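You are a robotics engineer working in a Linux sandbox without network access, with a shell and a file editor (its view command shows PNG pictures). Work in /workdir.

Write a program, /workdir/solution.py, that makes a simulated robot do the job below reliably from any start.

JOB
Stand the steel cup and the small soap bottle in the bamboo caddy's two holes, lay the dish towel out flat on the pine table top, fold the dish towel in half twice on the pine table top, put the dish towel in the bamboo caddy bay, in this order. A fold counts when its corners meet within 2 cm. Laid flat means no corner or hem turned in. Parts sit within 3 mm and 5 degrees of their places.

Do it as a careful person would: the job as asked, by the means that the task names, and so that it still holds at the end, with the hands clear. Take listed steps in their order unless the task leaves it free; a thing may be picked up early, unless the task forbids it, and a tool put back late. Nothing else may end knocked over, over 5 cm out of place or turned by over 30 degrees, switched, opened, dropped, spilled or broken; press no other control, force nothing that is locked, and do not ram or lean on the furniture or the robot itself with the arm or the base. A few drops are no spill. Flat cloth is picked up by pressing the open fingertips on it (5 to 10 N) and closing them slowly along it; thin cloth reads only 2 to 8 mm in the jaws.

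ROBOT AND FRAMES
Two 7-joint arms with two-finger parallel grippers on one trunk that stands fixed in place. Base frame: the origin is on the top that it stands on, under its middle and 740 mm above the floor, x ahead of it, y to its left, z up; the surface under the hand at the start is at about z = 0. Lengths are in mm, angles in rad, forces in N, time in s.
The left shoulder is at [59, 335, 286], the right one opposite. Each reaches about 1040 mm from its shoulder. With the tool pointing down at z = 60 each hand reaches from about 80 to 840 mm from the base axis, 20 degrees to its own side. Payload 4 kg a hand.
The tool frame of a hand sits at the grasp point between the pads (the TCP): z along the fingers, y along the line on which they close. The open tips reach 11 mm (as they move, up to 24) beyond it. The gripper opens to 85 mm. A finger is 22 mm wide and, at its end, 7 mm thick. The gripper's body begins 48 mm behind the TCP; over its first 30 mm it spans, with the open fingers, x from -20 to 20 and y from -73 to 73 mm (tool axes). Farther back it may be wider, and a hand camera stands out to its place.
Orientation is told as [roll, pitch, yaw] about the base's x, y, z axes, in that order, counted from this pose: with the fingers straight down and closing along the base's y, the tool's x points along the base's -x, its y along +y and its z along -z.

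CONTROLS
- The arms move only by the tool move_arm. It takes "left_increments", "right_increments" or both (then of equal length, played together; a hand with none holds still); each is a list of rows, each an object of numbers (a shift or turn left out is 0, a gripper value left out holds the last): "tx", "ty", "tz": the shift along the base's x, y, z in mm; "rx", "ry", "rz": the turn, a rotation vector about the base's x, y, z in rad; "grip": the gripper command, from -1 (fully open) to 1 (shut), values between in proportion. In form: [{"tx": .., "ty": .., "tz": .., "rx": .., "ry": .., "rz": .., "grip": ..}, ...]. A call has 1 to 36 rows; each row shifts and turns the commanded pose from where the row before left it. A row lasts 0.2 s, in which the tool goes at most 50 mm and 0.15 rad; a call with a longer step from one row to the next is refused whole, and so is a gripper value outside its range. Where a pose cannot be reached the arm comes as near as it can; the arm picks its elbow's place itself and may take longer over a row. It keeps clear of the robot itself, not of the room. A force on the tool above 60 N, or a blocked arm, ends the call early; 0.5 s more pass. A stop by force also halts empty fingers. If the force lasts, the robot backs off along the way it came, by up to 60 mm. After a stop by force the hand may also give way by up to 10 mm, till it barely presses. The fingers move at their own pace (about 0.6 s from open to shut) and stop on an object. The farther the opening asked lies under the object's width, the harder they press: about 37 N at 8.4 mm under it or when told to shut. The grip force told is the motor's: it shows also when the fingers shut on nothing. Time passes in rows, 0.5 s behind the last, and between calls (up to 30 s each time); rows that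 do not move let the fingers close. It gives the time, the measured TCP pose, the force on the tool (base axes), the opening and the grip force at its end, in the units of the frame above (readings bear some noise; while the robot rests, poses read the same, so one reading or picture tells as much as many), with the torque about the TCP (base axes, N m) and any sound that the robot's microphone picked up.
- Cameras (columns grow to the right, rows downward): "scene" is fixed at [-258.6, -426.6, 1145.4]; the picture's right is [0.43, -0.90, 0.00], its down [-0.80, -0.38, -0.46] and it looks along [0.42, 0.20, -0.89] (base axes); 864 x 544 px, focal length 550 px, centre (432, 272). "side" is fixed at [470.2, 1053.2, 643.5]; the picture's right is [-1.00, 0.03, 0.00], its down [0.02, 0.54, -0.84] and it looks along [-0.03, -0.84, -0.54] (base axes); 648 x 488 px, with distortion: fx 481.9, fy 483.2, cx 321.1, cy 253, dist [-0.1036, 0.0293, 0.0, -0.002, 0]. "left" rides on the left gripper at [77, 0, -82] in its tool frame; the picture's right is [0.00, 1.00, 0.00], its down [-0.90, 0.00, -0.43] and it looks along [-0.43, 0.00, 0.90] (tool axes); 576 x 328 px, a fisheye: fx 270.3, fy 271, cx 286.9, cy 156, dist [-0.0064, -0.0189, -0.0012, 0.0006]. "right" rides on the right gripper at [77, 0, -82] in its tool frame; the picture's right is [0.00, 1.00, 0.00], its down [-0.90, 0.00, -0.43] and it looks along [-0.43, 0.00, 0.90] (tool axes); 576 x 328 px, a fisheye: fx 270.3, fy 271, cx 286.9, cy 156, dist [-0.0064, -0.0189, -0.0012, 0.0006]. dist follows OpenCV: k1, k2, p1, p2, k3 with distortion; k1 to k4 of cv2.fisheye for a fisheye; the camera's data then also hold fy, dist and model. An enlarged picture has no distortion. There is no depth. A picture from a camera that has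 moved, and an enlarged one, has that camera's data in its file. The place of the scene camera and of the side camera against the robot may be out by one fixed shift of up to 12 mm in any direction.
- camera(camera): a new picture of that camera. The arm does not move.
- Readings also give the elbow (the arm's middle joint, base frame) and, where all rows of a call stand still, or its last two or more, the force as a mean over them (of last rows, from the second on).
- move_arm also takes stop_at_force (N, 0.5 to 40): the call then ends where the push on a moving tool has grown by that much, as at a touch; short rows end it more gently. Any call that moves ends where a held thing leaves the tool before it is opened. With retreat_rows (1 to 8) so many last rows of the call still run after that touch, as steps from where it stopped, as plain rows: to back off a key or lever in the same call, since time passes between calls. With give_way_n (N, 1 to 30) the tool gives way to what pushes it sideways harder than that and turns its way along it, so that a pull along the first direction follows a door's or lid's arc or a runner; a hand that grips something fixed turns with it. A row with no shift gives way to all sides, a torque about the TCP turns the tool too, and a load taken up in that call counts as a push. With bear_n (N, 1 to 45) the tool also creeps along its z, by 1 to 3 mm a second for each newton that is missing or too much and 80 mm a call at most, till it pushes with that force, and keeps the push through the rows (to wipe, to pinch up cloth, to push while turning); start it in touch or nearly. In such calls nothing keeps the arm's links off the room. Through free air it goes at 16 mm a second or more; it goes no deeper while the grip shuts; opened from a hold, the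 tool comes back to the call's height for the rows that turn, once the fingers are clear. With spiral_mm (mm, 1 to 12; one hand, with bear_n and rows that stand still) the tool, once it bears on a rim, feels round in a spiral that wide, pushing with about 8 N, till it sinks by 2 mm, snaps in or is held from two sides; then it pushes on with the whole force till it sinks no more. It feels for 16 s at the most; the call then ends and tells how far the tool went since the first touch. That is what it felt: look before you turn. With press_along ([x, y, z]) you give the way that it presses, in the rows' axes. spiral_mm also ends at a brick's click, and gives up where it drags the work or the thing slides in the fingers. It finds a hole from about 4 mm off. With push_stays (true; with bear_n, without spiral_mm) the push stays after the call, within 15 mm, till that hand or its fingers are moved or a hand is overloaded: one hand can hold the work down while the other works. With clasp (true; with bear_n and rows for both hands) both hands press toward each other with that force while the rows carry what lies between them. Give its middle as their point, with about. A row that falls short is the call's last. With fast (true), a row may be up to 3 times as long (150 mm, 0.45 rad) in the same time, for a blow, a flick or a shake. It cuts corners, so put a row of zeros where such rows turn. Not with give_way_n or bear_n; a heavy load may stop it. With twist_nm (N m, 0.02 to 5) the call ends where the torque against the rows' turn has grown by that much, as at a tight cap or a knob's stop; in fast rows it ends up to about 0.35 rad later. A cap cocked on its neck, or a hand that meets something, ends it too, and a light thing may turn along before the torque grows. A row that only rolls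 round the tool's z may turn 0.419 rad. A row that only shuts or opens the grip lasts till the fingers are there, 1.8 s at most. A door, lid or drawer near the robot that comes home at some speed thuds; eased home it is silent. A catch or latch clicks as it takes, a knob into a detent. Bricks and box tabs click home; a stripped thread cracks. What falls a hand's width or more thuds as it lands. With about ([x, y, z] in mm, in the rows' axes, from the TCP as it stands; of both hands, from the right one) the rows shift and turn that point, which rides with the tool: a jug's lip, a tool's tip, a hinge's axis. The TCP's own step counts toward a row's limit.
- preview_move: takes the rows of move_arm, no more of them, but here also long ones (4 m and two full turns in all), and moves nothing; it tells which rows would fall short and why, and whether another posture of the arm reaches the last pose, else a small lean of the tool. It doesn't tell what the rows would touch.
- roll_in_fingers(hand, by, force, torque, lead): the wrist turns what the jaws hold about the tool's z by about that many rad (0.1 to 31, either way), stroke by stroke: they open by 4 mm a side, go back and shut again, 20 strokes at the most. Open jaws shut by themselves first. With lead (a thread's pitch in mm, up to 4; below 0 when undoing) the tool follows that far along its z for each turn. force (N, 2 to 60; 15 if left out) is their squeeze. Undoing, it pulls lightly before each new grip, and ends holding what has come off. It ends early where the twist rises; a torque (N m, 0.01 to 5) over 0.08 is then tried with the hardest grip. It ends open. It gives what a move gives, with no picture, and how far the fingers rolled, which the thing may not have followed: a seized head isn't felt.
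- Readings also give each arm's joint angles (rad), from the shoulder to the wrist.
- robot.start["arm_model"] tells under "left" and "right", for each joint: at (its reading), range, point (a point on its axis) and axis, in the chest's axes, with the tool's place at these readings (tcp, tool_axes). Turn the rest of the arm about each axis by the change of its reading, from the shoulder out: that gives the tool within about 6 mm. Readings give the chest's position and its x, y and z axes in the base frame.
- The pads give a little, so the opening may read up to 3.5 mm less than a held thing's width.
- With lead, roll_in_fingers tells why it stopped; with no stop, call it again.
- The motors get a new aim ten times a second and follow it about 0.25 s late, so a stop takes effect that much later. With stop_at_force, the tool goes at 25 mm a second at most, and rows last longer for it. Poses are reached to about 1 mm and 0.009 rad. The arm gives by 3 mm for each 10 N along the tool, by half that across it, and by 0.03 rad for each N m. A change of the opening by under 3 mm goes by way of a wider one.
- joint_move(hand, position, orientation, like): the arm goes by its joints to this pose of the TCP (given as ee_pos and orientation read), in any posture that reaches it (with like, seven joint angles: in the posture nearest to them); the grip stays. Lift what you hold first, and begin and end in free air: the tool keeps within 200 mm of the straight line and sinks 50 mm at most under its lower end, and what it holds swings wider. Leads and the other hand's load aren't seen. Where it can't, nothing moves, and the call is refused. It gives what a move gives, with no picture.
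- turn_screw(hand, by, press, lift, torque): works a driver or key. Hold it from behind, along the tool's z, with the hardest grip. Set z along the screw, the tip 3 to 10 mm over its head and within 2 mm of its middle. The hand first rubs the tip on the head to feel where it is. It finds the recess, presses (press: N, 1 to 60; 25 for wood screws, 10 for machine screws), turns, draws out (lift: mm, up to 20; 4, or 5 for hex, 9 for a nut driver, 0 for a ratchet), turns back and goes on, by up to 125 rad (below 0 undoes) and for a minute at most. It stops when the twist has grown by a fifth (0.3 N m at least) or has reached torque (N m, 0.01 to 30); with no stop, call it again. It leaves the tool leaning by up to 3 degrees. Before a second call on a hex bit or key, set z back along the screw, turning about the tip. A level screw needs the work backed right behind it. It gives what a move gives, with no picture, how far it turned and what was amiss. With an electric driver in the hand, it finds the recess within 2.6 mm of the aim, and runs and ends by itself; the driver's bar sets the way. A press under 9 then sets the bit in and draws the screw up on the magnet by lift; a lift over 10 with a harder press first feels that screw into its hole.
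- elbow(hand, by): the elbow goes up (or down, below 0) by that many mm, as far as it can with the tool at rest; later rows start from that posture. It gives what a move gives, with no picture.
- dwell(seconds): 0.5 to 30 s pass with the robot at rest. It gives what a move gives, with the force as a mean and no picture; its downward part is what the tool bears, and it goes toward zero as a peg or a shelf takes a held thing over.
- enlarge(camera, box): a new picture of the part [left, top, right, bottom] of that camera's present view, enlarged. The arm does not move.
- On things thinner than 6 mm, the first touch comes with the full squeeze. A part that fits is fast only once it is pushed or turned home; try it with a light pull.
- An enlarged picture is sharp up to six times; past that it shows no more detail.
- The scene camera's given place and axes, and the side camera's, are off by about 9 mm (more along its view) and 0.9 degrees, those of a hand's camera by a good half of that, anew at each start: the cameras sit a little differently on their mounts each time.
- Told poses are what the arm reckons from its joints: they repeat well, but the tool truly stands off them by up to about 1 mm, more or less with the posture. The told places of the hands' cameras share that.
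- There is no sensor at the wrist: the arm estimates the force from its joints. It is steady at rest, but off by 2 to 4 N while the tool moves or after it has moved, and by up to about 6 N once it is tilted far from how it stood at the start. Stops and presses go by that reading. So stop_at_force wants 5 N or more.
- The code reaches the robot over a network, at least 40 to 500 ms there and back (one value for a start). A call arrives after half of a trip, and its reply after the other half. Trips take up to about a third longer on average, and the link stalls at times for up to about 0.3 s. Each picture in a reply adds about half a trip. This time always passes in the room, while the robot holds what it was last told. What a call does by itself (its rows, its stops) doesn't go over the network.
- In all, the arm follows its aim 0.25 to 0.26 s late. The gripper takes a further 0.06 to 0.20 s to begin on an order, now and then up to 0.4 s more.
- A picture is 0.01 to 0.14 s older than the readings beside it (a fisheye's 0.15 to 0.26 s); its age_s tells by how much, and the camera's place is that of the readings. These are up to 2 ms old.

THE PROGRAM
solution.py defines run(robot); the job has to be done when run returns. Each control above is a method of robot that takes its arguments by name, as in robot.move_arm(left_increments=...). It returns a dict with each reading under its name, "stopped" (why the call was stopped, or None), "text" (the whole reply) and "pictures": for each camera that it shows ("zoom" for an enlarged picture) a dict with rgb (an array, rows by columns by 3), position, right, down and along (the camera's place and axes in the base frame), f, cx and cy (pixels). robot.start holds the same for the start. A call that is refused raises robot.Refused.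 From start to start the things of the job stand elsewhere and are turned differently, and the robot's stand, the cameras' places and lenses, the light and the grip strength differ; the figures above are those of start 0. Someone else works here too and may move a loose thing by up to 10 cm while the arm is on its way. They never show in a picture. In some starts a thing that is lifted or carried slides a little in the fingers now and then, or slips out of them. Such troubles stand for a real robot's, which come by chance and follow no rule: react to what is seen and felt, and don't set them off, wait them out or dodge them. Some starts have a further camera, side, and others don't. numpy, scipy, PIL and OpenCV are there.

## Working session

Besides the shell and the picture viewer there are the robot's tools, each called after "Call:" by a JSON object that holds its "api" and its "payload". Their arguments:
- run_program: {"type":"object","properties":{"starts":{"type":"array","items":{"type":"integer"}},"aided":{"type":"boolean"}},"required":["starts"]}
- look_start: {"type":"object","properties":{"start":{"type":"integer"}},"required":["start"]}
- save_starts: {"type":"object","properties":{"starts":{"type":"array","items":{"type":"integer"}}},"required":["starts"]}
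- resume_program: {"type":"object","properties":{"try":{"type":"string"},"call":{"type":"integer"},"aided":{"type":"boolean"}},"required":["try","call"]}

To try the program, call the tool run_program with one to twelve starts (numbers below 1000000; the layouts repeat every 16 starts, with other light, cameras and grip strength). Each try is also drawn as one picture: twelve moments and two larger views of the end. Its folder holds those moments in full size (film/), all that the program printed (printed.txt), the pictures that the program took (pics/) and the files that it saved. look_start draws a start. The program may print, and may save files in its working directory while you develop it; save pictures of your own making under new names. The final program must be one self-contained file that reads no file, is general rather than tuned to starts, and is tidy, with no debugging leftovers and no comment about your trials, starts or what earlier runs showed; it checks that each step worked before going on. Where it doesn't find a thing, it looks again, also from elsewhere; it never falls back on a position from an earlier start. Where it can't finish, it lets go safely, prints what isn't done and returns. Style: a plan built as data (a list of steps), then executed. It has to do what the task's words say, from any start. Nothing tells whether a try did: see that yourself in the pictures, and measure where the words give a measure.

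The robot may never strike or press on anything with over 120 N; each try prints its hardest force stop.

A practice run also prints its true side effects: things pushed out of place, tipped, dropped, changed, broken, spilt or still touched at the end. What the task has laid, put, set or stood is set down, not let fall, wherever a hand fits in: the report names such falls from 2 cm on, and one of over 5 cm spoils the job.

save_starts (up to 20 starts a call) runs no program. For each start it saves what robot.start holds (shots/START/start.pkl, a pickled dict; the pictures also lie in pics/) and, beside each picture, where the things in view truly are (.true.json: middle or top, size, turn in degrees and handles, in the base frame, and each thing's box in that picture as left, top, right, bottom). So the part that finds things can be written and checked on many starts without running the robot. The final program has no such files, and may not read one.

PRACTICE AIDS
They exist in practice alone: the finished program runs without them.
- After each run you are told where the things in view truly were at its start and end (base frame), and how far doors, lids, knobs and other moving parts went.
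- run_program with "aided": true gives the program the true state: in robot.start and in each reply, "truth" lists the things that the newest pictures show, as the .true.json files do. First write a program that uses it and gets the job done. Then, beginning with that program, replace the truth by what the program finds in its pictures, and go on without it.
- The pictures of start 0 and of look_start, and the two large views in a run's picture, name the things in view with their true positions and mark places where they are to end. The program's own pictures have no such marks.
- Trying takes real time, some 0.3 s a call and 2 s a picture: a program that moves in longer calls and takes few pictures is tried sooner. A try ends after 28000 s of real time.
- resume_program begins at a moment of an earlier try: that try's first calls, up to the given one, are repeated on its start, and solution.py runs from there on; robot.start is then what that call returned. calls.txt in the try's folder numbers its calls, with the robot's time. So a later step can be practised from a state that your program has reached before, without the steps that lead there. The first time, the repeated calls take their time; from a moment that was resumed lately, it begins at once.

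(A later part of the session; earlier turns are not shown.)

```bash
cd /workdir; ls dev tmp | head -120; wc -l dev/p*.py dev/e29.py dev/dv.py dev/devlib.py
```

```text
dev:
b.sh
base0.py
data.py
devlib.py
dv.py
e1.py
e10.py
e11.py
e12.py
e13.py
e14.py
e15.py
e16.py
e17.py
e18.py
e19.py
e2.py
e20.py
e21.py
e22.py
e23.py
e24.py
e25.py
e26.py
e27.py
e28.py
e29.py
e3.py
e4.py
e5.py
e6.py
e7.py
e8.py
e9.py
elib.py
mk.sh
mock.py
mont.py
nip.py
nip2.py
p0_head.py
p1_motion.py
p1_v1.py
p2_view.py
p3_find.py
p4_cloth.py
p4_old.py
p5_eyes.py
p6_vessel.py
p7_old.py
p7_towel.py
p7_v2.py
p7_v3.py
p7_v4.py
p8_fold.py
xlib.py

tmp:
a.png
an11.py
b.png
b1.py
b2.py
b3.py
b4.py
cz.py
d1.pkl
dl.py
ds.py
ears.py
f1.py
f2.py
fl.py
fv.py
fv2.py
ik.py
k1.py
kin.py
lay.py
lg.py
m1.py
m2.py
m3.py
m4.py
m5.py
m6.py
m7.py
m8.py
m9.py
mo.pkl
mv.py
n.sh
o1.txt
o2.txt
offs.pkl
ov.py
ps.pkl
ps.py
ps2.py
ps3.py
ps4.py
ps5.py
raw.py
rect.py
rl.py
sb.py
scenes0.png
scenes12.png
scenes16.png
scenes4.png
scenes8.png
show.py
sv.pkl
sv.py
t1.py
t10.py
t11.py
t12.py
t13.py
   102 dev/p0_head.py
   411 dev/p1_motion.py
   392 dev/p1_v1.py
   216 dev/p2_view.py
   161 dev/p3_find.py
   159 dev/p4_cloth.py
   157 dev/p4_old.py
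   148 dev/p5_eyes.py
   157 dev/p6_vessel.py
   287 dev/p7_old.py
   386 dev/p7_towel.py
   459 dev/p7_v2.py
   559 dev/p7_v3.py
   382 dev/p7_v4.py
   188 dev/p8_fold.py
    33 dev/e29.py
    24 dev/dv.py
    30 dev/devlib.py
  4251 total
```

```bash
cd /workdir; cat dev/p0_head.py dev/p1_motion.py
```

```text
"""Stow the cup and the soap bottle in the caddy, then spread, fold and stow the dish towel.

Lengths are in mm and angles in rad, in the robot's base frame.
"""
from dataclasses import dataclass, field
from itertools import combinations, product

import cv2
import numpy as np
from scipy import ndimage
from scipy.optimize import least_squares, minimize
from scipy.spatial.transform import Rotation

HANDS = ("left", "right")
SIDES = {"left": 1.0, "right": -1.0}
UP, AHEAD = np.array([0.0, 0.0, 1.0]), np.array([1.0, 0.0])


class Trouble(Exception):
    """A step did not work out."""


# ---------------------------------------------------------------- geometry

def unit(v):
    v = np.asarray(v, float)
    return v / np.maximum(np.linalg.norm(v, axis=-1, keepdims=True), 1e-9)


def dist(a, b):
    return float(np.linalg.norm(np.subtract(a, b)))


def at(xy, z):
    return np.array([xy[0], xy[1], z], float)


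def bearing(v):
    return float(np.arctan2(v[1], v[0]))


def toward(angle):
    return np.array([np.cos(angle), np.sin(angle)])


def across(v):
    return np.array([-v[1], v[0]], float)


def wrap(angle):
    return (angle + np.pi) % (2 * np.pi) - np.pi


def turn(rotvec):
    return Rotation.from_rotvec(rotvec).as_matrix()


def turn_between(a, b):
    return Rotation.from_matrix(b @ np.swapaxes(a, -1, -2)).as_rotvec()


def grip_frame(heading, lean=0.0):
    """Fingers down, the camera's side at `heading`, the fingertips swung to that side by `lean`."""
    return turn(UP * heading) @ np.diag([1.0, -1.0, -1.0]) @ turn([0.0, lean, 0.0])


def tipped(frame, direction, angle):
    """The frame with its fingertips swung by `angle` toward a level direction."""
    return turn(at(across(unit(direction)), 0) * -angle) @ frame


@dataclass
class Pose:
    p: np.ndarray
    R: np.ndarray
    gap: float = None

    def shifted(self, by, gap=None):
        return Pose(self.p + np.asarray(by, float), self.R, gap)

    def at_height(self, z, gap=None):
        return Pose(at(self.p, z), self.R, gap)


def steps_between(a, b, stride, swing):
    spin = np.linalg.norm(turn_between(a.R, b.R))
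    return max(1, int(np.ceil(dist(a.p, b.p) / stride)), int(np.ceil(spin / swing)))


def blend(a, b, count):
    spin = turn_between(a.R, b.R)
    return [Pose(a.p + (b.p - a.p) * k / count, turn(spin * k / count) @ a.R, b.gap)
            for k in range(1, count + 1)]


def densify(path, stride=45.0, swing=0.2):
    dense = [path[0]]
    for a, b in zip(path, path[1:]):
        dense += blend(a, b, steps_between(a, b, stride, swing))
    return dense


# ---------------------------------------------------------------- the arms and the room

FULL_GAP = 85.0
MOST_TWIST = 1.9
ARM_BALLS, CAREFUL_ROWS = 8, 7
STILL = {"tx": 0.0}
JOINT_MARGINS = np.array([0.25, 0.25, 0.25, 0.04, 0.25, 0.2, 0.25])
HAND_BALLS = np.array([
    [0, 0, -68, 36], [0, 0, -110, 42], [0, 0, -160, 48], [0, 0, -215, 48], [0, 0, -265, 48],
    [77, 0, -86, 22], [45, 0, -115, 22], [55, 25, -165, 26], [55, -25, -165, 26],
    [0, -14, -40, 17], [0, 14, -40, 17], [0, -4, 6, 11], [0, 4, 6, 11]], float)
NO_LOAD = HAND_BALLS[0]
FINGER_SIDES = np.r_[np.zeros(len(HAND_BALLS) - 3), -1, 1, -1, 1]
MAST_BALLS = np.array([[-0.27 * max(z - 130, 0), 0, z, 45] for z in range(40, 760, 70)]
                      + [[-113, 0, 830, 75]], float)


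class Chain:
    """The kinematics of one arm, for many postures at once."""

    def __init__(self, model, chest):
        self.zero = np.array(model["at"])
        self.low, self.high = np.array(model["range"]).T
        self.points = np.array(model["point"]) + chest
        self.axes = unit(model["axis"])
        self.skew = np.cross(np.eye(3), self.axes[:, None, :])
        self.tcp = np.array(model["tcp"]) + chest
        self.tool = Rotation.from_matrix(np.array(model["tool_axes"]).T).as_matrix()
        self.load = NO_LOAD

    def forward(self, q):
        change = (q - self.zero)[..., None, None]
        local = np.eye(3) + np.sin(change) * self.skew + (1 - np.cos(change)) * (self.skew @ self.skew)
        R, shift = np.tile(np.eye(3), (len(q), 1, 1)), np.zeros((len(q), 3))
        points, axes = np.empty((2, len(q), 7, 3))
        for j, point in enumerate(self.points):
            points[:, j], axes[:, j] = R @ point + shift, R @ self.axes[j]
            R = R @ local[:, j]
            shift = points[:, j] - R @ point
        return points, axes, R @ self.tcp + shift, R @ self.tool

    def solve(self, q, pose, rounds):
        """Least-norm steps toward a pose, as the arm takes them; gives postures and misses in mm."""
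        for k in range(rounds + 1):
            points, axes, tcp, R = self.forward(q)
            error = np.hstack([(pose.p - tcp) / 1000, turn_between(R, pose.R)])
            if k == rounds:
                break
            J = np.concatenate([np.cross(axes, tcp[:, None] - points) / 1000, axes], axis=2)
            gram = np.swapaxes(J, 1, 2) @ J + 2e-4 * np.eye(6)
            step = (J @ np.linalg.solve(gram, error[..., None]))[..., 0]
            q = q + step / np.maximum(1, np.abs(step).max(axis=1, keepdims=True) / 0.5)
        return q, np.linalg.norm(error * [1000, 1000, 1000, 200, 200, 200], axis=1)

    def postures(self, pose):
        """Postures that reach a pose, with the elbow swung from one side over the top to the other."""
        shoulder, wrist = self.points[1], pose.p - dist(self.tcp, self.points[5]) * pose.R[:, 2]
        upper, fore = dist(self.points[3], shoulder), dist(self.points[5], self.points[3])
        line, span = unit(wrist - shoulder), dist(wrist, shoulder)
        along, top = (upper ** 2 - fore ** 2 + span ** 2) / (2 * span), unit(UP - line[2] * line)
        around = toward(np.linspace(-1.4, 1.4, 29)).T @ [top, np.cross(line, top)]
        elbows = shoulder + along * line + np.sqrt(max(upper ** 2 - along ** 2, 1)) * around
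        q = np.tile([0, 0.6, 0, 1.5, 0, 1.0, 0], (len(elbows), 1))
        for j in range(7):
            points, axes, _, R = self.forward(q)
            have, want = ((points[:, 3] - shoulder, elbows - shoulder), (points[:, 5] - points[:, 3], wrist - points[:, 3]),
                          (R[..., 2], pose.R[:, 2]), (R[..., 0], pose.R[:, 0]))[j // 2]
            have, want = np.cross(axes[:, j], have), np.cross(axes[:, j], want)
            q[:, j] += np.arctan2((np.cross(have, want) * axes[:, j]).sum(axis=1), (have * want).sum(axis=1))
        q, miss = self.solve(q, pose, 4)
        q = wrap(np.r_[q[miss < 1], q[miss < 1] * [1, -1, 1, 1, 1, 1, 1] + [np.pi, 0, np.pi, 0, 0, 0, 0]])
        return q[(self.slack(q) > 0) & (np.abs(q[:, 2]) < MOST_TWIST)]

    def slack(self, q):
        """How far the joints stay from where the arm begins to dodge their ends."""
        return (np.minimum(q - self.low, self.high - q) - JOINT_MARGINS).min(axis=1)

    def follow(self, q, poses):
        """The postures that the arm passes along poses (poses, postures, joints), and its worst misses."""
        trail, miss = [], 0
        for pose in poses:
            q, off = self.solve(q, pose, 2)
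            trail.append(q)
            miss = np.maximum(miss, off)
        return np.array(trail), miss

    def balls(self, q, gap):
        """Balls that cover the arm and its load: middles (postures, balls, 3) and radii; the last four are the fingers."""
        points, _, tcp, R = self.forward(q)
        shoulder, elbow, wrist = points[:, 1], points[:, 3], points[:, 5]
        links = [shoulder + (elbow - shoulder) * k for k in (0.4, 0.6, 0.8, 1.0)]
        links += [elbow + (wrist - elbow) * k for k in (0.25, 0.5, 0.75, 1.0)]
        parts = np.r_[[self.load], HAND_BALLS]
        hand = parts[:, :3] + np.reshape(gap, (-1, 1, 1)) / 2 * FINGER_SIDES[:, None] * [0, 1, 0]
        middles = np.concatenate([np.stack(links, 1), tcp[:, None] + hand @ np.swapaxes(R, 1, 2)], axis=1)
        return middles, np.r_[52, 52, 54, 58, 52, 48, 48, 54, parts[:, 3]]


@dataclass
class Room:
    """The two walls at the table, the wall cabinet with its lamp over it, and what stands on it."""
    back: float
    right: float
    things: dict = field(default_factory=dict)

    CABINET_DEPTH, CABINET_HEIGHT = 402.0, 676.0
    LAMP_FROM_WALL, LAMP_HALF, LAMP_HEIGHT = 360.0, 25.0, 660.0
    DOOR_FROM_CORNER, DOOR_FRAME = 630.0, 30.0

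    def clearance(self, middles, radii, but=None):
        x, y, z = np.moveaxis(middles, -1, 0)
        under, before = self.CABINET_HEIGHT - z, self.back - self.CABINET_DEPTH - x
        beside, behind = y - self.right - self.DOOR_FRAME, x - self.back + self.DOOR_FROM_CORNER
        lamp = outside(self.LAMP_HEIGHT - z, np.abs(self.back - self.LAMP_FROM_WALL - x) - self.LAMP_HALF)
        gaps = [self.back - x, y - self.right, outside(under, before), outside(beside, behind), lamp]
        for middle, axis, half, rounding, top in (self.things[name] for name in self.things if name != but):
            off = middles[..., :2] - middle
            level = outside(np.abs(off @ axis) - half[0], np.abs(off @ across(axis)) - half[1]) - rounding
            gaps.append(outside(level, z - top))
        free = np.min(gaps, axis=0) - radii
        free[:, :-4] = np.minimum(free[:, :-4], z[:, :-4] - radii[:-4])
        return free.min(axis=1)

    def put(self, name, middle, top, half=(0, 0), axis=(1, 0), rounding=0.0):
        self.things[name] = (np.array(middle[:2], float), np.array(axis, float), half, rounding, top)


def outside(a, b):
    """The signed distance from a corner whose faces lie at the signed distances a and b."""
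    return np.hypot(np.maximum(a, 0), np.maximum(b, 0)) + np.minimum(np.maximum(a, b), 0)


def ball_gap(middles, radii, others, other_radii):
    apart = np.linalg.norm(middles[..., :, None, :] - others[..., None, :, :], axis=-1)
    return (apart - radii[:, None] - other_radii).min(axis=(-1, -2))


class Body:
    """Moves the two arms and keeps them clear of the room."""

    def __init__(self, robot):
        self.robot, self.state, self.room, self.target = robot, robot.start, None, None
        chest = np.array(robot.start["chest position"])
        self.chains = {hand: Chain(robot.start["arm_model"][hand], chest) for hand in HANDS}
        self.random = np.random.default_rng(0)

    def pose(self, hand):
        R = Rotation.from_euler("xyz", self.state[hand + "_orientation"]).as_matrix() @ np.diag([-1.0, 1, -1])
        return Pose(np.array(self.state[hand + "_ee_pos"], float), R)

    def joints(self, hand):
        return np.array([self.state[hand + "_joint angles"]], float)

    def gap(self, hand):
        return self.state[hand + "_finger_gap"]

    def force(self, hand):
        return np.array(self.state[hand + "_wrist_force"], float)

    def call(self, control, **arguments):
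        try:
            self.state = getattr(self.robot, control)(**arguments)
        except self.robot.Refused as refusal:
            raise Trouble(f"{control} was refused: {refusal}") from refusal
        return self.state["stopped"]

    def balls(self, hand):
        return self.chains[hand].balls(self.joints(hand), self.gap(hand))

    def clearance(self, hand, q, gap=None, alone=False):
        """How far an arm keeps from the room, the mast and, unless `alone`, the other arm and the thing it is after."""
        middles, radii = self.chains[hand].balls(q, self.gap(hand) if gap is None else gap)
        free = np.minimum(self.room.clearance(middles, radii, self.target if alone else None),
                          ball_gap(middles, radii, MAST_BALLS[:, :3], MAST_BALLS[:, 3]) - 10)
        if not alone:
            free = np.minimum(free, ball_gap(middles, radii, *self.balls(other_hand(hand))) - 10)
        return free

    def gaps(self, hand, poses):
        gaps = [self.gap(hand)]
        for pose in poses:
            gaps.append(gaps[-1] if pose.gap is None else pose.gap)
        return np.array(gaps[1:], float)

    def rate(self, hand, q, path, later=()):
        """The merit of each posture for a path, and for poses to come `later`, when the other arm has moved.

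        Below zero it will not do.
        """
        chain, poses = self.chains[hand], densify([*path, *later])
        trail, miss = chain.follow(q, poses)
        flat, gaps = trail.reshape(-1, 7), np.repeat(self.gaps(hand, poses), len(q))
        now = len(densify(path)) * len(q)
        free = self.clearance(hand, flat[:now], gaps[:now])
        if later:
            free = np.r_[free, self.clearance(hand, flat[now:], gaps[now:], alone=True)]
        points, _, tcp, _ = chain.forward(flat)
        own_side = SIDES[hand] * points[:, 3, 1] - np.minimum(SIDES[hand] * tcp[:, 1] - 120, 190)
        merit = np.min([free, own_side, 600 * chain.slack(flat)], axis=0).reshape(trail.shape[:2]).min(axis=0)
        return np.minimum(np.minimum(merit, 150 - 50 * miss), 40.0)

    def best_posture(self, hand, path, later=()):
        q = self.chains[hand].postures(path[0])
        if not len(q):
            return -1000.0, None
        merit = self.rate(hand, q, path, later)
        best = np.argmax(merit - 2 * np.abs(q[:, 2]) - 2 * np.abs(q - self.joints(hand)).sum(axis=1))
        return float(merit[best]), q[best]

    def choose(self, hand, plans, enough=20.0):
        """Of plans (path, later poses, ...), the first that leaves enough room, or else the roomiest."""
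        best = (0.0, None)
        for plan in plans:
            merit = self.best_posture(hand, *plan[:2])[0]
            if merit > best[0]:
                best = (merit, plan)
            if merit >= enough:
                break
        return best[1]

    def go_to_any(self, hand, poses):
        """Go to one of these poses, if possible to one of the first few by a straight move; False if to none."""
        poses = list(poses)
        for pose in poses[:32]:
            if self.can_glide(hand, [pose], (), 12.0):
                self.move({hand: [pose]}, rest=2)
                return True
        plan = self.choose(hand, (([pose], ()) for pose in poses))
        if plan:
            self.reach(hand, *plan)
        return plan is not None

    def reach(self, hand, path, later=()):
        """Go through free air to the start of a path, in a posture that suits all of it."""
        merit, goal = self.best_posture(hand, path, later)
        if merit < 0:
            raise Trouble(f"the {hand} hand has no room at {np.round(path[0].p)}")
        if not self.can_glide(hand, path, later, min(merit, 20.0) - 3):
            self.swing(hand, goal)
        self.move({hand: path[:1]}, rest=2)

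    def can_glide(self, hand, path, later, merit):
        """Whether a straight move of the tool is clear and leaves a posture that suits the path."""
        here, q = self.pose(hand), self.joints(hand)
        if np.linalg.norm(turn_between(here.R, path[0].R)) > 2.6:
            return False
        if self.rate(hand, q, [here, path[0]])[0] < max(min(merit, self.clearance(hand, q)[0] - 3), 0):
            return False
        q = self.chains[hand].follow(q, densify([here, path[0]]))[0][-1]
        return self.rate(hand, q, path, later)[0] >= max(merit, 0) and abs(q[0, 2]) < MOST_TWIST

    def swing(self, hand, goal):
        """Go by the joints to a posture; where the robot declines a way, try another."""
        for attempt in range(6):
            try:
                for q in self.route(hand, self.joints(hand)[0], goal, detour=attempt > 0):
                    _, _, tcp, R = self.chains[hand].forward(q[None])
                    angles = Rotation.from_matrix(R[0] @ np.diag([-1.0, 1, -1])).as_euler("xyz")
                    stopped = self.call("joint_move", hand=hand, position=tcp[0].tolist(),
                                        orientation=angles.tolist(), like=q.tolist())
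                    if stopped or np.abs(self.joints(hand) - q).max() > 0.35:
                        raise Trouble(f"the {hand} arm left its way: {stopped}")
                return
            except Trouble:
                if attempt == 5:
                    raise

    def route(self, hand, start, goal, detour):
        """Postures to pass on a clear way between two postures, the goal included."""
        chain, ends = self.chains[hand], np.array([start, goal])
        at_ends, lowest = self.clearance(hand, ends) - 3, min(*chain.forward(ends)[2][:, 2], 90.0) - 5

        def clear(a, b, margin, steps=12):
            trail = np.linspace(*np.broadcast_arrays(a, b), steps, axis=1).reshape(-1, 7)
            needed = np.minimum((at_ends + 12 * np.linalg.norm(trail[:, None] - ends, axis=-1)).min(axis=1), margin)
            good = (self.clearance(hand, trail) >= needed) & (chain.forward(trail)[2][:, 2] >= lowest)
            return good.reshape(-1, steps).all(axis=1)

        if not detour and clear(ends[:1], ends[1:], 15, 24)[0]:
            return self.hops(chain, start, goal)
        for spread, count, margin in ((0.25, 100, 15), (0.5, 300, 15), (0.3, 300, 5), (0.7, 800, 5), (0.5, 800, 0)):
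            vias = start + (goal - start) * self.random.random((count, 1)) + spread * self.random.normal(size=(count, 7))
            vias = np.clip(vias, chain.low + JOINT_MARGINS, chain.high - JOINT_MARGINS)
            vias = vias[clear(vias, vias, margin, 1)]
            firsts, lasts = (vias[clear(end, vias, margin)] for end in ends)
            ways = np.array([(start, a, b, goal) for a, b in product(firsts[:100], lasts[:100])]).reshape(-1, 4, 7)
            legs = np.linalg.norm(np.diff(ways, axis=1), axis=-1)
            ways = ways[np.argsort((legs + (legs > 0)).sum(axis=1))[:300]]
            for way in ways[clear(ways[:, 1], ways[:, 2], margin)]:
                if clear(way[:-1], way[1:], margin - 3, 30).all():
                    return [q for a, b in zip(way, way[1:]) if dist(a, b) for q in self.hops(chain, a, b)]
        raise Trouble(f"the {hand} arm finds no clear way")

    @staticmethod
    def hops(chain, a, b):
        """Cuts a straight way of the joints into hops over which the tool strays little."""
        for count in range(1, 9):
            tcp = chain.forward(np.linspace(a, b, 2 * count + 1))[2]
            if np.linalg.norm(tcp[1::2] - (tcp[:-1:2] + tcp[2::2]) / 2, axis=1).max() < 45:
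                break
        return list(np.linspace(a, b, count + 1)[1:])

    def lay_out(self, paths, stride=45.0, swing=0.14):
        """The poses of both hands, row by row, from where they stand."""
        poses = {hand: [self.pose(hand)] for hand in paths}
        for goals in zip(*paths.values()):
            count = max(steps_between(poses[hand][-1], goal, stride, swing) for hand, goal in zip(paths, goals))
            for hand, goal in zip(paths, goals):
                poses[hand] += blend(poses[hand][-1], goal, count)
        return poses

    def snag(self, hand, poses):
        """Why a hand cannot go along these poses, if there is a reason."""
        trail, miss = self.chains[hand].follow(self.joints(hand), poses)
        free = self.clearance(hand, trail[:, 0], self.gaps(hand, poses), alone=True)
        if miss[0] > 8:
            return f"the {hand} hand would fall short"
        if free.min() < min(free[0], 0) - 4:
            return f"the {hand} arm would touch something near {np.round(poses[np.argmin(free)].p)}"
        return None

    def objection(self, poses):
        """Why the hands should not go along these poses, if there is a reason."""
        balls = {hand: self.balls(hand) for hand in HANDS}
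        for hand, way in poses.items():
            snag = self.snag(hand, way)
            if snag:
                return snag
            trail = self.chains[hand].follow(self.joints(hand), way)[0]
            balls[hand] = self.chains[hand].balls(trail[:, 0], self.gaps(hand, way))
        apart = ball_gap(*balls["left"], *balls["right"])
        return "the arms would meet" if apart.min() < min(apart[0], 8) - 4 else None

    def try_moves(self, ways, count=None, **options):
        """Leads each hand along the first `count` poses of the first of its ways that is clear; False if one has none."""
        paths = {hand: next((path for path in ways[hand] if not self.snag(hand, densify([self.pose(hand), *path]))), None)
                 for hand in ways}
        if not all(paths.values()) or self.objection(self.lay_out(paths)):
            return False
        self.move({hand: path[:count] for hand, path in paths.items()}, **options)
        return True

    def move_somehow(self, choices, count=None, **options):
        """Makes the first of these moves that can be made."""
        if not any(self.try_moves(ways, count, **options) for ways in choices):
            raise Trouble("the arms have no room to go on")

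    def move(self, paths, stride=45.0, swing=0.14, rest=0, **options):
        """Lead one hand or both through poses; with options, tells why the move was stopped, if it was.

        Where an elbow has little room, the way is checked anew every few rows from where the arm has put it.
        """
        poses = self.lay_out(paths, stride, swing)
        while True:
            objection = self.objection(poses)
            if objection:
                raise Trouble(objection)
            count = len(next(iter(poses.values()))) - 1
            last = bool(options) or count <= CAREFUL_ROWS + 2 or not any(map(self.cramped, poses.items()))
            count = count if last else CAREFUL_ROWS
            stopped = self.play({hand: [row_between(a, b) for a, b in zip(way[:count], way[1:])] + [STILL] * rest * last
                                 for hand, way in poses.items()}, **options)
            if options:
                return stopped
            if stopped:
                raise Trouble(stopped)
            for hand, way in poses.items():
                if dist(self.pose(hand).p, way[count].p) > 12:
                    raise Trouble(f"the {hand} hand fell short of {np.round(way[count].p)}")
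            if last:
                return None
            poses = {hand: way[count:] for hand, way in poses.items()}

    def cramped(self, way):
        """Whether an arm's elbow comes near to the room, or its wrist so straight that the elbow's way is in doubt."""
        hand, poses = way
        trail = self.chains[hand].follow(self.joints(hand), poses)[0][:, 0]
        middles, radii = self.chains[hand].balls(trail, FULL_GAP)
        free = self.room.clearance(middles[:, :ARM_BALLS], radii[:ARM_BALLS])
        return (free < np.where(np.abs(trail[:, 5]).min() < 0.5, 70, 18)).any()

    def play(self, rows, **options):
        for first in range(0, len(next(iter(rows.values()))), 36):
            chunk = {hand + "_increments": r[first:first + 36] for hand, r in rows.items()}
            stopped = self.call("move_arm", **chunk, **options)
            if stopped:
                return stopped
        return None

    def set_gap(self, hands, gap):
        self.play({hand: [{"grip": grip_for(gap)}] for hand in hands})


def row_between(a, b):
    row = dict(zip(("tx", "ty", "tz", "rx", "ry", "rz"), np.r_[b.p - a.p, turn_between(a.R, b.R)].tolist()))
    return row if b.gap is None else {**row, "grip": grip_for(b.gap)}


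def tip_reach(gap):
    """How far the fingertips reach beyond the TCP."""
    return 11 + 13.5 * np.sqrt(1 - np.clip(gap / FULL_GAP, 0, 1) ** 2)


def grip_for(gap):
    return float(np.clip(1 - 2 * gap / FULL_GAP, -1, 1))


def other_hand(hand):
    return HANDS[1 - HANDS.index(hand)]
```

```bash
cd /workdir; cat dev/p7_towel.py
```

```text
# ---------------------------------------------------------------- holding cloth

CORNER_INSET, RISE, LAYER = 38.0, 70.0, 2.0
SWEEP_GAP, SWEEP_LENGTH = 48.0, 62.0


def tips_at(xy, z, R, gap=0.0):
    """The pose that has the fingertips over a point, with their lowest edge at the height z."""
    tilt = 8 * abs(R[2, 0]) + (gap / 2 + 5) * abs(R[2, 1])
    return Pose(at(xy, z + tilt) - tip_reach(gap) * R[:, 2], R, gap)


def levelled(R):
    """The upright frame nearest to this one."""
    axis = np.cross(R[:, 2], -UP)
    return turn(unit(axis) * np.arccos(np.clip(-R[2, 2], -1, 1))) @ R


def with_rise(poses):
    return [*poses, poses[-1].shifted(RISE * UP, FULL_GAP)]


def sweeping(xy, z, R, way, lean):
    """Poses in which the hinder one of the open fingers strokes a hem that was turned back out again."""
    return [tips_at(xy, z, R, SWEEP_GAP), tips_at(xy + SWEEP_LENGTH * way, z, tipped(R, way, lean), SWEEP_GAP)]


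@dataclass(frozen=True)
class Bite:
    """How far inside an edge the inner finger comes down, and how wide the fingers stand.

    The outer finger stands lower by `step`; the hand follows it by the share `follow` of its closing.
    """
    depth: float
    gap: float
    step: float = 0.0
    follow: float = 0.0


HEM_BITE, TOP_BITE = Bite(42, 48), Bite(52, 44)


@dataclass
class Pinch:
    """A hold across an edge or a line of the cloth."""
    hand: str
    edge: np.ndarray
    inward: np.ndarray
    heading: float
    lean: float
    bite: Bite

    def middle(self, gap=0.0):
        bite = self.bite
        return self.edge + (bite.depth - bite.gap / 2 + bite.follow * (bite.gap - gap) / 2) * self.inward

    def closing(self, gap, z=0.0):
        R = tipped(grip_frame(self.heading, self.lean), self.inward, self.bite.step / (max(gap, 14) + 7))
        return tips_at(self.middle(gap), z, R, gap)

    def approach(self):
        down = self.closing(self.bite.gap)
        return [down.shifted(-95 * down.R[:, 2], FULL_GAP), down.shifted(18 * UP, down.gap), down]

    def turned(self, inward):
        """The upright frame in which the held cloth runs from the fingers in this direction."""
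        return grip_frame(self.heading + wrap(bearing(inward) - bearing(self.inward)))


def pinches(hand, edge, inward, bite=HEM_BITE):
    """The ways of pinching an edge at a point, the squarest first."""
    for skew, lean in ((0, 0), (0, 0.25), (0, -0.25), (0, 0.5), (0, -0.5), (0.35, 0.3), (-0.35, 0.3),
                       (0.35, -0.3), (-0.35, -0.3), (0.35, 0.55), (-0.35, 0.55)):
        angle = bearing(inward) + skew
        for heading in sorted(wrap(angle + np.array([-0.5, 0.5]) * np.pi), key=lambda h: abs(h - 0.3 * SIDES[hand])):
            yield Pinch(hand, edge, toward(angle), heading, lean, bite)


class ClothHands:
    """Looks at the towel, pinches it and lets it go."""

    def __init__(self, site):
        self.site, self.body, self.eyes = site, site.body, site.eyes
        self.spot, self.cloth, self.seen_from = None, None, None

    @property
    def home(self):
        """The middle of the near hem of the towel where it is laid out."""
        beside_caddy = self.site.caddy.place(CADDY_HALF * [[1, 1], [1, -1], [-1, 1], [-1, -1]])[:, 1].max()
        return np.array([min(self.body.room.back - TOWEL_WIDTH - 80, 320.0), max(beside_caddy + TOWEL_LENGTH / 2 + 60, 0.0)])

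    def park(self, hand, farther=0.0):
        """Takes a hand out of the way, to its own side."""
        body, here, middle = self.body, self.body.pose(hand), self.home[1] + SIDES[hand] * farther
        if SIDES[hand] * (here.p[1] - middle) > 290 and here.p[2] > 150:
            return
        headings = sorted(HEADINGS, key=lambda h: abs(wrap(h - bearing(here.R[:, 0]))))
        if not body.go_to_any(hand, (Pose(np.array([x, middle + SIDES[hand] * y, 180.0]),
                                          tipped(grip_frame(heading), AHEAD, 0.2), FULL_GAP)
                                     for heading, y, x in product(headings, (310, 360), (460, 400, 520)))):
            raise Trouble(f"the {hand} hand finds no place to wait")

    def rough_spots(self):
        """Places at which to look for the towel, the likeliest first."""
        room = self.body.room
        if self.spot is not None:
            yield self.spot
        cloth = Cloth([View(self.body.robot.camera(camera="scene")["pictures"]["scene"])], room)
        if cloth.area > 1500:
            yield cloth.middle()
        for behind, beside in product((280, 480), (950, 650, 350)):
            yield np.array([room.back - behind, room.right + beside])

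    def survey(self, height=410.0):
        """Looks at the towel from above, from more places if it does not show whole, unless it was just looked at."""
        if self.seen_from is self.body.state:
            return self.cloth
        for spot in self.rough_spots():
            hand, views = "left" if spot[1] > self.home[1] - 170 else "right", []
            self.park(other_hand(hand))
            for _ in range(4):
                views.append(self.eyes.look(hand, spot, height))
                cloth = Cloth(views, self.body.room)
                hidden = cloth.cut_off() if cloth.area > 3000 else []
                if len(hidden) < 4:
                    break
                spot = hidden[np.argmax(np.linalg.norm(hidden - spot, axis=1))]
                spot = spot + 90 * unit(cloth.middle() - spot)
            if cloth.area > 3000:
                self.spot, self.cloth, self.seen_from = cloth.middle(), cloth, self.body.state
                return cloth
        raise Trouble("the towel is not in sight")

    def holds(self, hand):
        return 0.6 < self.body.gap(hand) < 25

    def check_holds(self, hands):
        if not all(self.holds(hand) for hand in hands):
            raise Trouble("the towel is not in the fingers")

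    def tips(self, hand):
        here = self.body.pose(hand)
        return here.p + tip_reach(self.body.gap(hand)) * here.R[:, 2]

    def plan(self, hand, ways):
        """Of the ways (pinch, poses after it, ...), the first with room for the arm; None if there is none."""
        plan = self.body.choose(hand, ((way[0].approach(), with_rise(way[1]), way) for way in ways), enough=12)
        return plan and plan[2]

    def touch(self, hand, down):
        """Lowers the fingertips onto the table or the cloth."""
        self.body.move({hand: [down.shifted(18 * UP, down.gap)]}, stride=30)
        if not self.body.move({hand: [down.shifted(-8 * UP)]}, stride=5, stop_at_force=6):
            raise Trouble("the fingertips met no table")

    def set_on(self, pinch, later, *_):
        """Sets the open fingers on the place of a pinch after a close look at it; gives how far off it lay."""
        body, hand = self.body, pinch.hand
        body.reach(hand, pinch.approach(), with_rise(later))
        shift = self.cloth.shift_to(Cloth([self.eyes.picture(hand)], body.room), pinch.edge)
        note("take", hand, pinch.edge.round(), round(pinch.heading, 1), pinch.lean, shift)  # dev
        if shift is None:
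            raise Trouble("the towel has moved")
        pinch.edge = pinch.edge + shift
        self.touch(hand, pinch.approach()[-1])
        return shift

    def close(self, *held):
        """Closes the fingers slowly while they bear on the cloth, and lifts them a little."""
        rows = {}
        for pinch in held:
            poses = [pinch.closing(gap) for gap in np.linspace(pinch.bite.gap, 0, 10)]
            rows[pinch.hand] = [STILL] + [{**row_between(a, b), "tz": 0.0} for a, b in zip(poses, poses[1:])]
        self.body.play(rows, bear_n=7, press_along=[0, 0, -1])
        self.body.play({hand: [{"tz": 6.0}, {"tz": 6.0}, STILL] for hand in rows})
        note("gap", [self.body.gap(hand) for hand in rows])  # dev
        self.check_holds(rows)

    def release(self, hands, curled=(), way=None, z=LAYER):
        """Opens the fingers and rises; the hands in `curled` first stroke the held edge out along `way`, at the height z."""
        body, places = self.body, {hand: self.tips(hand)[:2] for hand in hands}
        body.play({hand: [{"grip": grip_for(gap)} for gap in np.linspace(0, SWEEP_GAP, 5)[1:]] for hand in hands})
        if curled:
            body.move_somehow([{hand: [with_rise(sweeping(places[hand], z, body.pose(hand).R, way, lean))
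                                       for lean in (0.45, 0.3, 0.15, 0.0)] for hand in curled}], 2, stride=8)
        self.rise(hands)

    def rise(self, hands):
        body = self.body
        body.move({hand: [body.pose(hand).shifted(35 * UP), body.pose(hand).shifted(RISE * UP, FULL_GAP)]
                   for hand in hands}, stride=25)

    def let_go(self):
        """Sets down whatever the hands still hold, and lifts them clear."""
        body = self.body
        holding = [hand for hand in HANDS if self.holds(hand)]
        if any(self.tips(hand)[2] > 30 for hand in holding):
            def lowered(hand, ahead):
                xy, R = self.tips(hand)[:2], body.pose(hand).R
                if ahead:
                    xy = self.home + [ahead, xy[1] - self.home[1] if len(holding) > 1 else SIDES[hand] * 150]
                return [[tips_at(xy, 8, frame)] for frame in (levelled(R), R)]

            body.move_somehow(({hand: lowered(hand, ahead) for hand in holding} for ahead in (80, 170, 0)), stride=25)
        for hand in sorted(HANDS, key=lambda hand: -body.pose(hand).p[2]):
            here = body.pose(hand)
            if body.gap(hand) < FULL_GAP - 5 or here.p[2] < 80:
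                tops = [here.at_height(max(here.p[2], z)).shifted(at(aside * unit(self.home + [140, 0] - here.p[:2]), 0))
                        for aside, z in product((0, 60), (110, 170))]
                body.move_somehow([{hand: [[Pose(here.p, here.R, gap)] * 3 + [top, Pose(top.p, top.R, FULL_GAP)]
                                           for gap, top in product((max(body.gap(hand), 45), 15), tops)]}])


# ---------------------------------------------------------------- spreading the towel

HANG_HEIGHT, TAUT, PULL = TOWEL_WIDTH + 15, 190.0, 400.0
MOST_ROUNDS, FUSSY_LAYS = 24, 5


def hem_point(cloth, corner):
    """The point of the long hem at which a corner is held."""
    line = corner.p + CORNER_INSET * corner.long + np.arange(-30, 75, 1.5)[:, None] * corner.short
    return line[np.argmax(cloth.grid.read(cloth.cover, line) > 0.5)]


def turns_over(hand, corner):
    """Whether the towel is turned over when this hand lays it out by this corner."""
    return SIDES[hand] * (across(corner.long) @ corner.short) < 0


def flaw(cloth):
    """How far the towel is from lying flat; below 1 no corner or hem is turned in."""
    sides = cloth.sides()
    corners = [*sides[0], *sides[1]]
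    return max((1 - cloth.share) / 0.03,
               (TOWEL_WIDTH - min(dist(a.p, b.p) for a, b in zip(*sides))) / 10,
               (TOWEL_LENGTH - min(dist(a.p, b.p) for a, b in sides)) / 14,
               max(corner.blunt for corner in corners) / 8,
               (0.85 - min(corner.score for corner in corners)) / 0.3)


class Spreader:
    """Lays the towel out flat."""

    def __init__(self, hands):
        self.hands, self.body, self.flips = hands, hands.body, 0

    def lies_flat(self):
        """Whether the towel lies flat at its place; after many lays a corner with a set crease is let pass."""
        cloth = self.hands.survey()
        in_place = dist(cloth.middle(), self.hands.home + [TOWEL_WIDTH / 2, 0]) < 60 and abs(cloth.box()[3][0]) < 0.15
        return in_place and flaw(cloth) < 1 + 0.3 * np.clip(self.flips - FUSSY_LAYS + 1, 0, 3)

    def spread(self):
        hands, laid, self.flips = self.hands, False, 0
        for _ in range(MOST_ROUNDS):
            cloth = hands.survey()
            watch("spread", cloth)  # dev
            if self.lies_flat():
                return
            if cloth.share > 0.8:
                hems = cloth.sides()[::-1 if laid else 1]
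                self.flips += laid
            else:
                hems = [ends for _, ends in sorted(cloth.hems() if cloth.share > 0.32 else [], key=self.liking)[:-4:-1]]
            bite = TOP_BITE if is_strip(cloth) and self.body.random.random() < 0.8 else HEM_BITE
            try:
                laid = False
                laid = any(self.lay(ends, bite) for ends in (cloth.sides() if bite is TOP_BITE else hems))
                if not laid:
                    self.pull(cloth)
            except Trouble as trouble:
                note("TROUBLE", trouble)  # dev
                hands.let_go()
        raise Trouble("the towel does not lie flat")

    def liking(self, hem):
        """The merit of a hem for laying the towel out; some chance in it keeps a vain try from being repeated."""
        merit, ends = hem
        return merit - 0.4 * sum(turns_over(*pair) for pair in zip(HANDS, ends)) + 0.5 * self.body.random.random()

    def pull(self, cloth):
        """Draws a tip at the side of a heap across the table, which opens the heap."""
        hands, middle, home, outline = self.hands, cloth.middle(), self.hands.home, cloth.outline()
        chance = self.body.random
        side = "right" if middle[1] > home[1] + 60 else "left"
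        way = unit(home + [160, 380 if side == "left" else -200] - middle)
        goal = middle + min(PULL, (middle[1] - home[1] + 200) / abs(way[1]) if side == "right" else np.inf) * way
        length = unit(np.subtract(*max(combinations(outline[::12], 2), key=lambda ends: dist(*ends))))
        aside = unit(2 * np.copysign(1, across(length) @ way) * across(length) + way)
        tips = sorted(cloth.tips(), key=lambda tip: 40 * chance.random() - tip.p @ aside - 60 * tip.score)
        holds = [(hem_point(cloth, tip), tip.short) for tip in tips if (tip.p - middle) @ aside > 15]
        holds.insert(min(len(holds), chance.integers(3)), (outline[np.argmax(outline @ aside)], -aside))
        holds.append((outline[np.argmax(outline @ way)], -way))
        bite = Bite(chance.uniform(42, 52), 54)

        def plans(hand, hold):
            for pinch in pinches(hand, *hold, bite):
                frame = pinch.turned(pinch.inward - way)
                yield pinch, [pinch.closing(0, 40), tips_at((pinch.middle() + goal) / 2, 90, frame),
                              tips_at(goal - 40 * way, 40, frame), tips_at(goal, 8, frame)]

        for hold, hand in product(holds, (side, other_hand(side))):
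            hands.park(other_hand(hand), 170 * (side == "right"))
            plan = hands.plan(hand, plans(hand, hold))
            if plan:
                break
        else:
            raise Trouble("no side of the towel is in reach")
        note("pull", hand, goal.round())  # dev
        hands.set_on(*plan)
        hands.close(plan[0])
        self.body.move({hand: plan[1]}, stride=25)
        hands.release([hand])
        hands.spot = goal - 200 * way

    def laying(self, hand, heading, half, leans):
        """Poses that hang the towel before the wall, draw it toward the robot onto the table and sweep its hem out."""
        end, y = self.hands.home + [HEM_BITE.depth, SIDES[hand] * half]
        far, (high, low, last) = min(end + TOWEL_WIDTH + 60, self.body.room.back - 32), leans
        marks = ((far - 30, HANG_HEIGHT + 10, high), (far, HANG_HEIGHT - 20, high), (end + 50, 25, low + 0.2), (end, 8, low))
        poses = [tips_at((x, y), z, tipped(grip_frame(heading), AHEAD, angle)) for x, z, angle in marks]
        return poses + sweeping(np.array([end, y]), LAYER, poses[-1].R, -AHEAD, last)

    def layings(self, hand, heading, half):
        for low, last, high in product((0.0, -0.15, -0.3), (0.0, 0.2), (1.05, 0.85, 1.2)):
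            yield with_rise(self.laying(hand, heading, half, (high, low, last)))

    def plan_hang(self, hand, corner, half, over, bite):
        """A pinch at a corner, the poses after it and the heading at which to hold the hem; None if out of reach."""
        def plans():
            for pinch in pinches(hand, hem_point(self.hands.cloth, corner), corner.short, bite):
                heading = -SIDES[hand] * np.pi / 2 * np.sign(toward(pinch.heading) @ corner.long)
                lifted = tips_at(over + [0, SIDES[hand] * half], HANG_HEIGHT, tipped(grip_frame(heading), AHEAD, 0.9))
                for leans in ((1.05, 0.0, 0.0), (1.05, -0.15, 0.2)):
                    yield pinch, [pinch.closing(0, 50), lifted, *self.laying(hand, heading, 170, leans)], heading

        return self.hands.plan(hand, plans())

    def pinch_hem(self, ends, half, bite):
        """Pinches two tips; gives each hand's plan, or None if the tips are out of reach."""
        hands, cloth = self.hands, self.hands.cloth
        hands.park("left")
        at_wall = np.array([self.body.room.back - 70, hands.home[1]])
        trailing = np.minimum(2 * cloth.middle() - (ends[0].p + ends[1].p) / 2, [at_wall[0], np.inf])
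        for share in (0.9, 0.6, 0.3, 0.0):
            over = at_wall + share * (trailing - at_wall)
            plans = {hand: self.plan_hang(hand, corner, half, over, bite) for hand, corner in zip(HANDS, ends)}
            if all(plans.values()):
                break
        else:
            return None
        hands.set_on(*plans["left"])
        plans["right"] = self.plan_hang("right", ends[1], half, over, bite)
        if not plans["right"]:
            hands.rise(["left"])
            return None
        hands.set_on(*plans["right"])
        hands.close(*(plan[0] for plan in plans.values()))
        return plans

    def lay(self, ends, bite):
        """Lifts the towel by two tips, draws the hem between them taut and lays it out; False if they are out of reach."""
        hands, body = self.hands, self.body
        points = [hem_point(hands.cloth, corner) for corner in ends]
        half = min(dist(*points) / 2 - 12, 155)
        plans = points[0][1] - points[1][1] > 120 and self.pinch_hem(ends, half, bite)
        if not plans:
            return False
        note("lay", [hand for hand, corner in zip(HANDS, ends) if turns_over(hand, corner)], bite.depth)  # dev
        for lifts in (2, 1):
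            ways = {hand: [[*plan[1][:lifts], *way] for way in self.layings(hand, plan[2], half)] for hand, plan in plans.items()}
            if body.try_moves(ways, lifts + 1, stride=30):
                break
        else:
            raise Trouble("the arms have no room to lift the towel")
        body.move({hand: [body.pose(hand).shifted([0, SIDES[hand] * (TAUT - half), 0])] for hand in HANDS},
                  stride=4, stop_at_force=5.5)
        hands.check_holds(HANDS)
        half = (hands.tips("left")[1] - hands.tips("right")[1]) / 2 - 3
        note("taut", round(2 * half + 6))  # dev
        body.move_somehow([{hand: (way[1:] for way in self.layings(hand, plan[2], half)) for hand, plan in plans.items()}],
                          3, stride=20)
        hands.release(HANDS, [hand for hand, corner in zip(HANDS, ends) if turns_over(hand, corner)], -AHEAD, 2.5)
        hands.spot = hands.home + [TOWEL_WIDTH / 2, 0]
        return True
```

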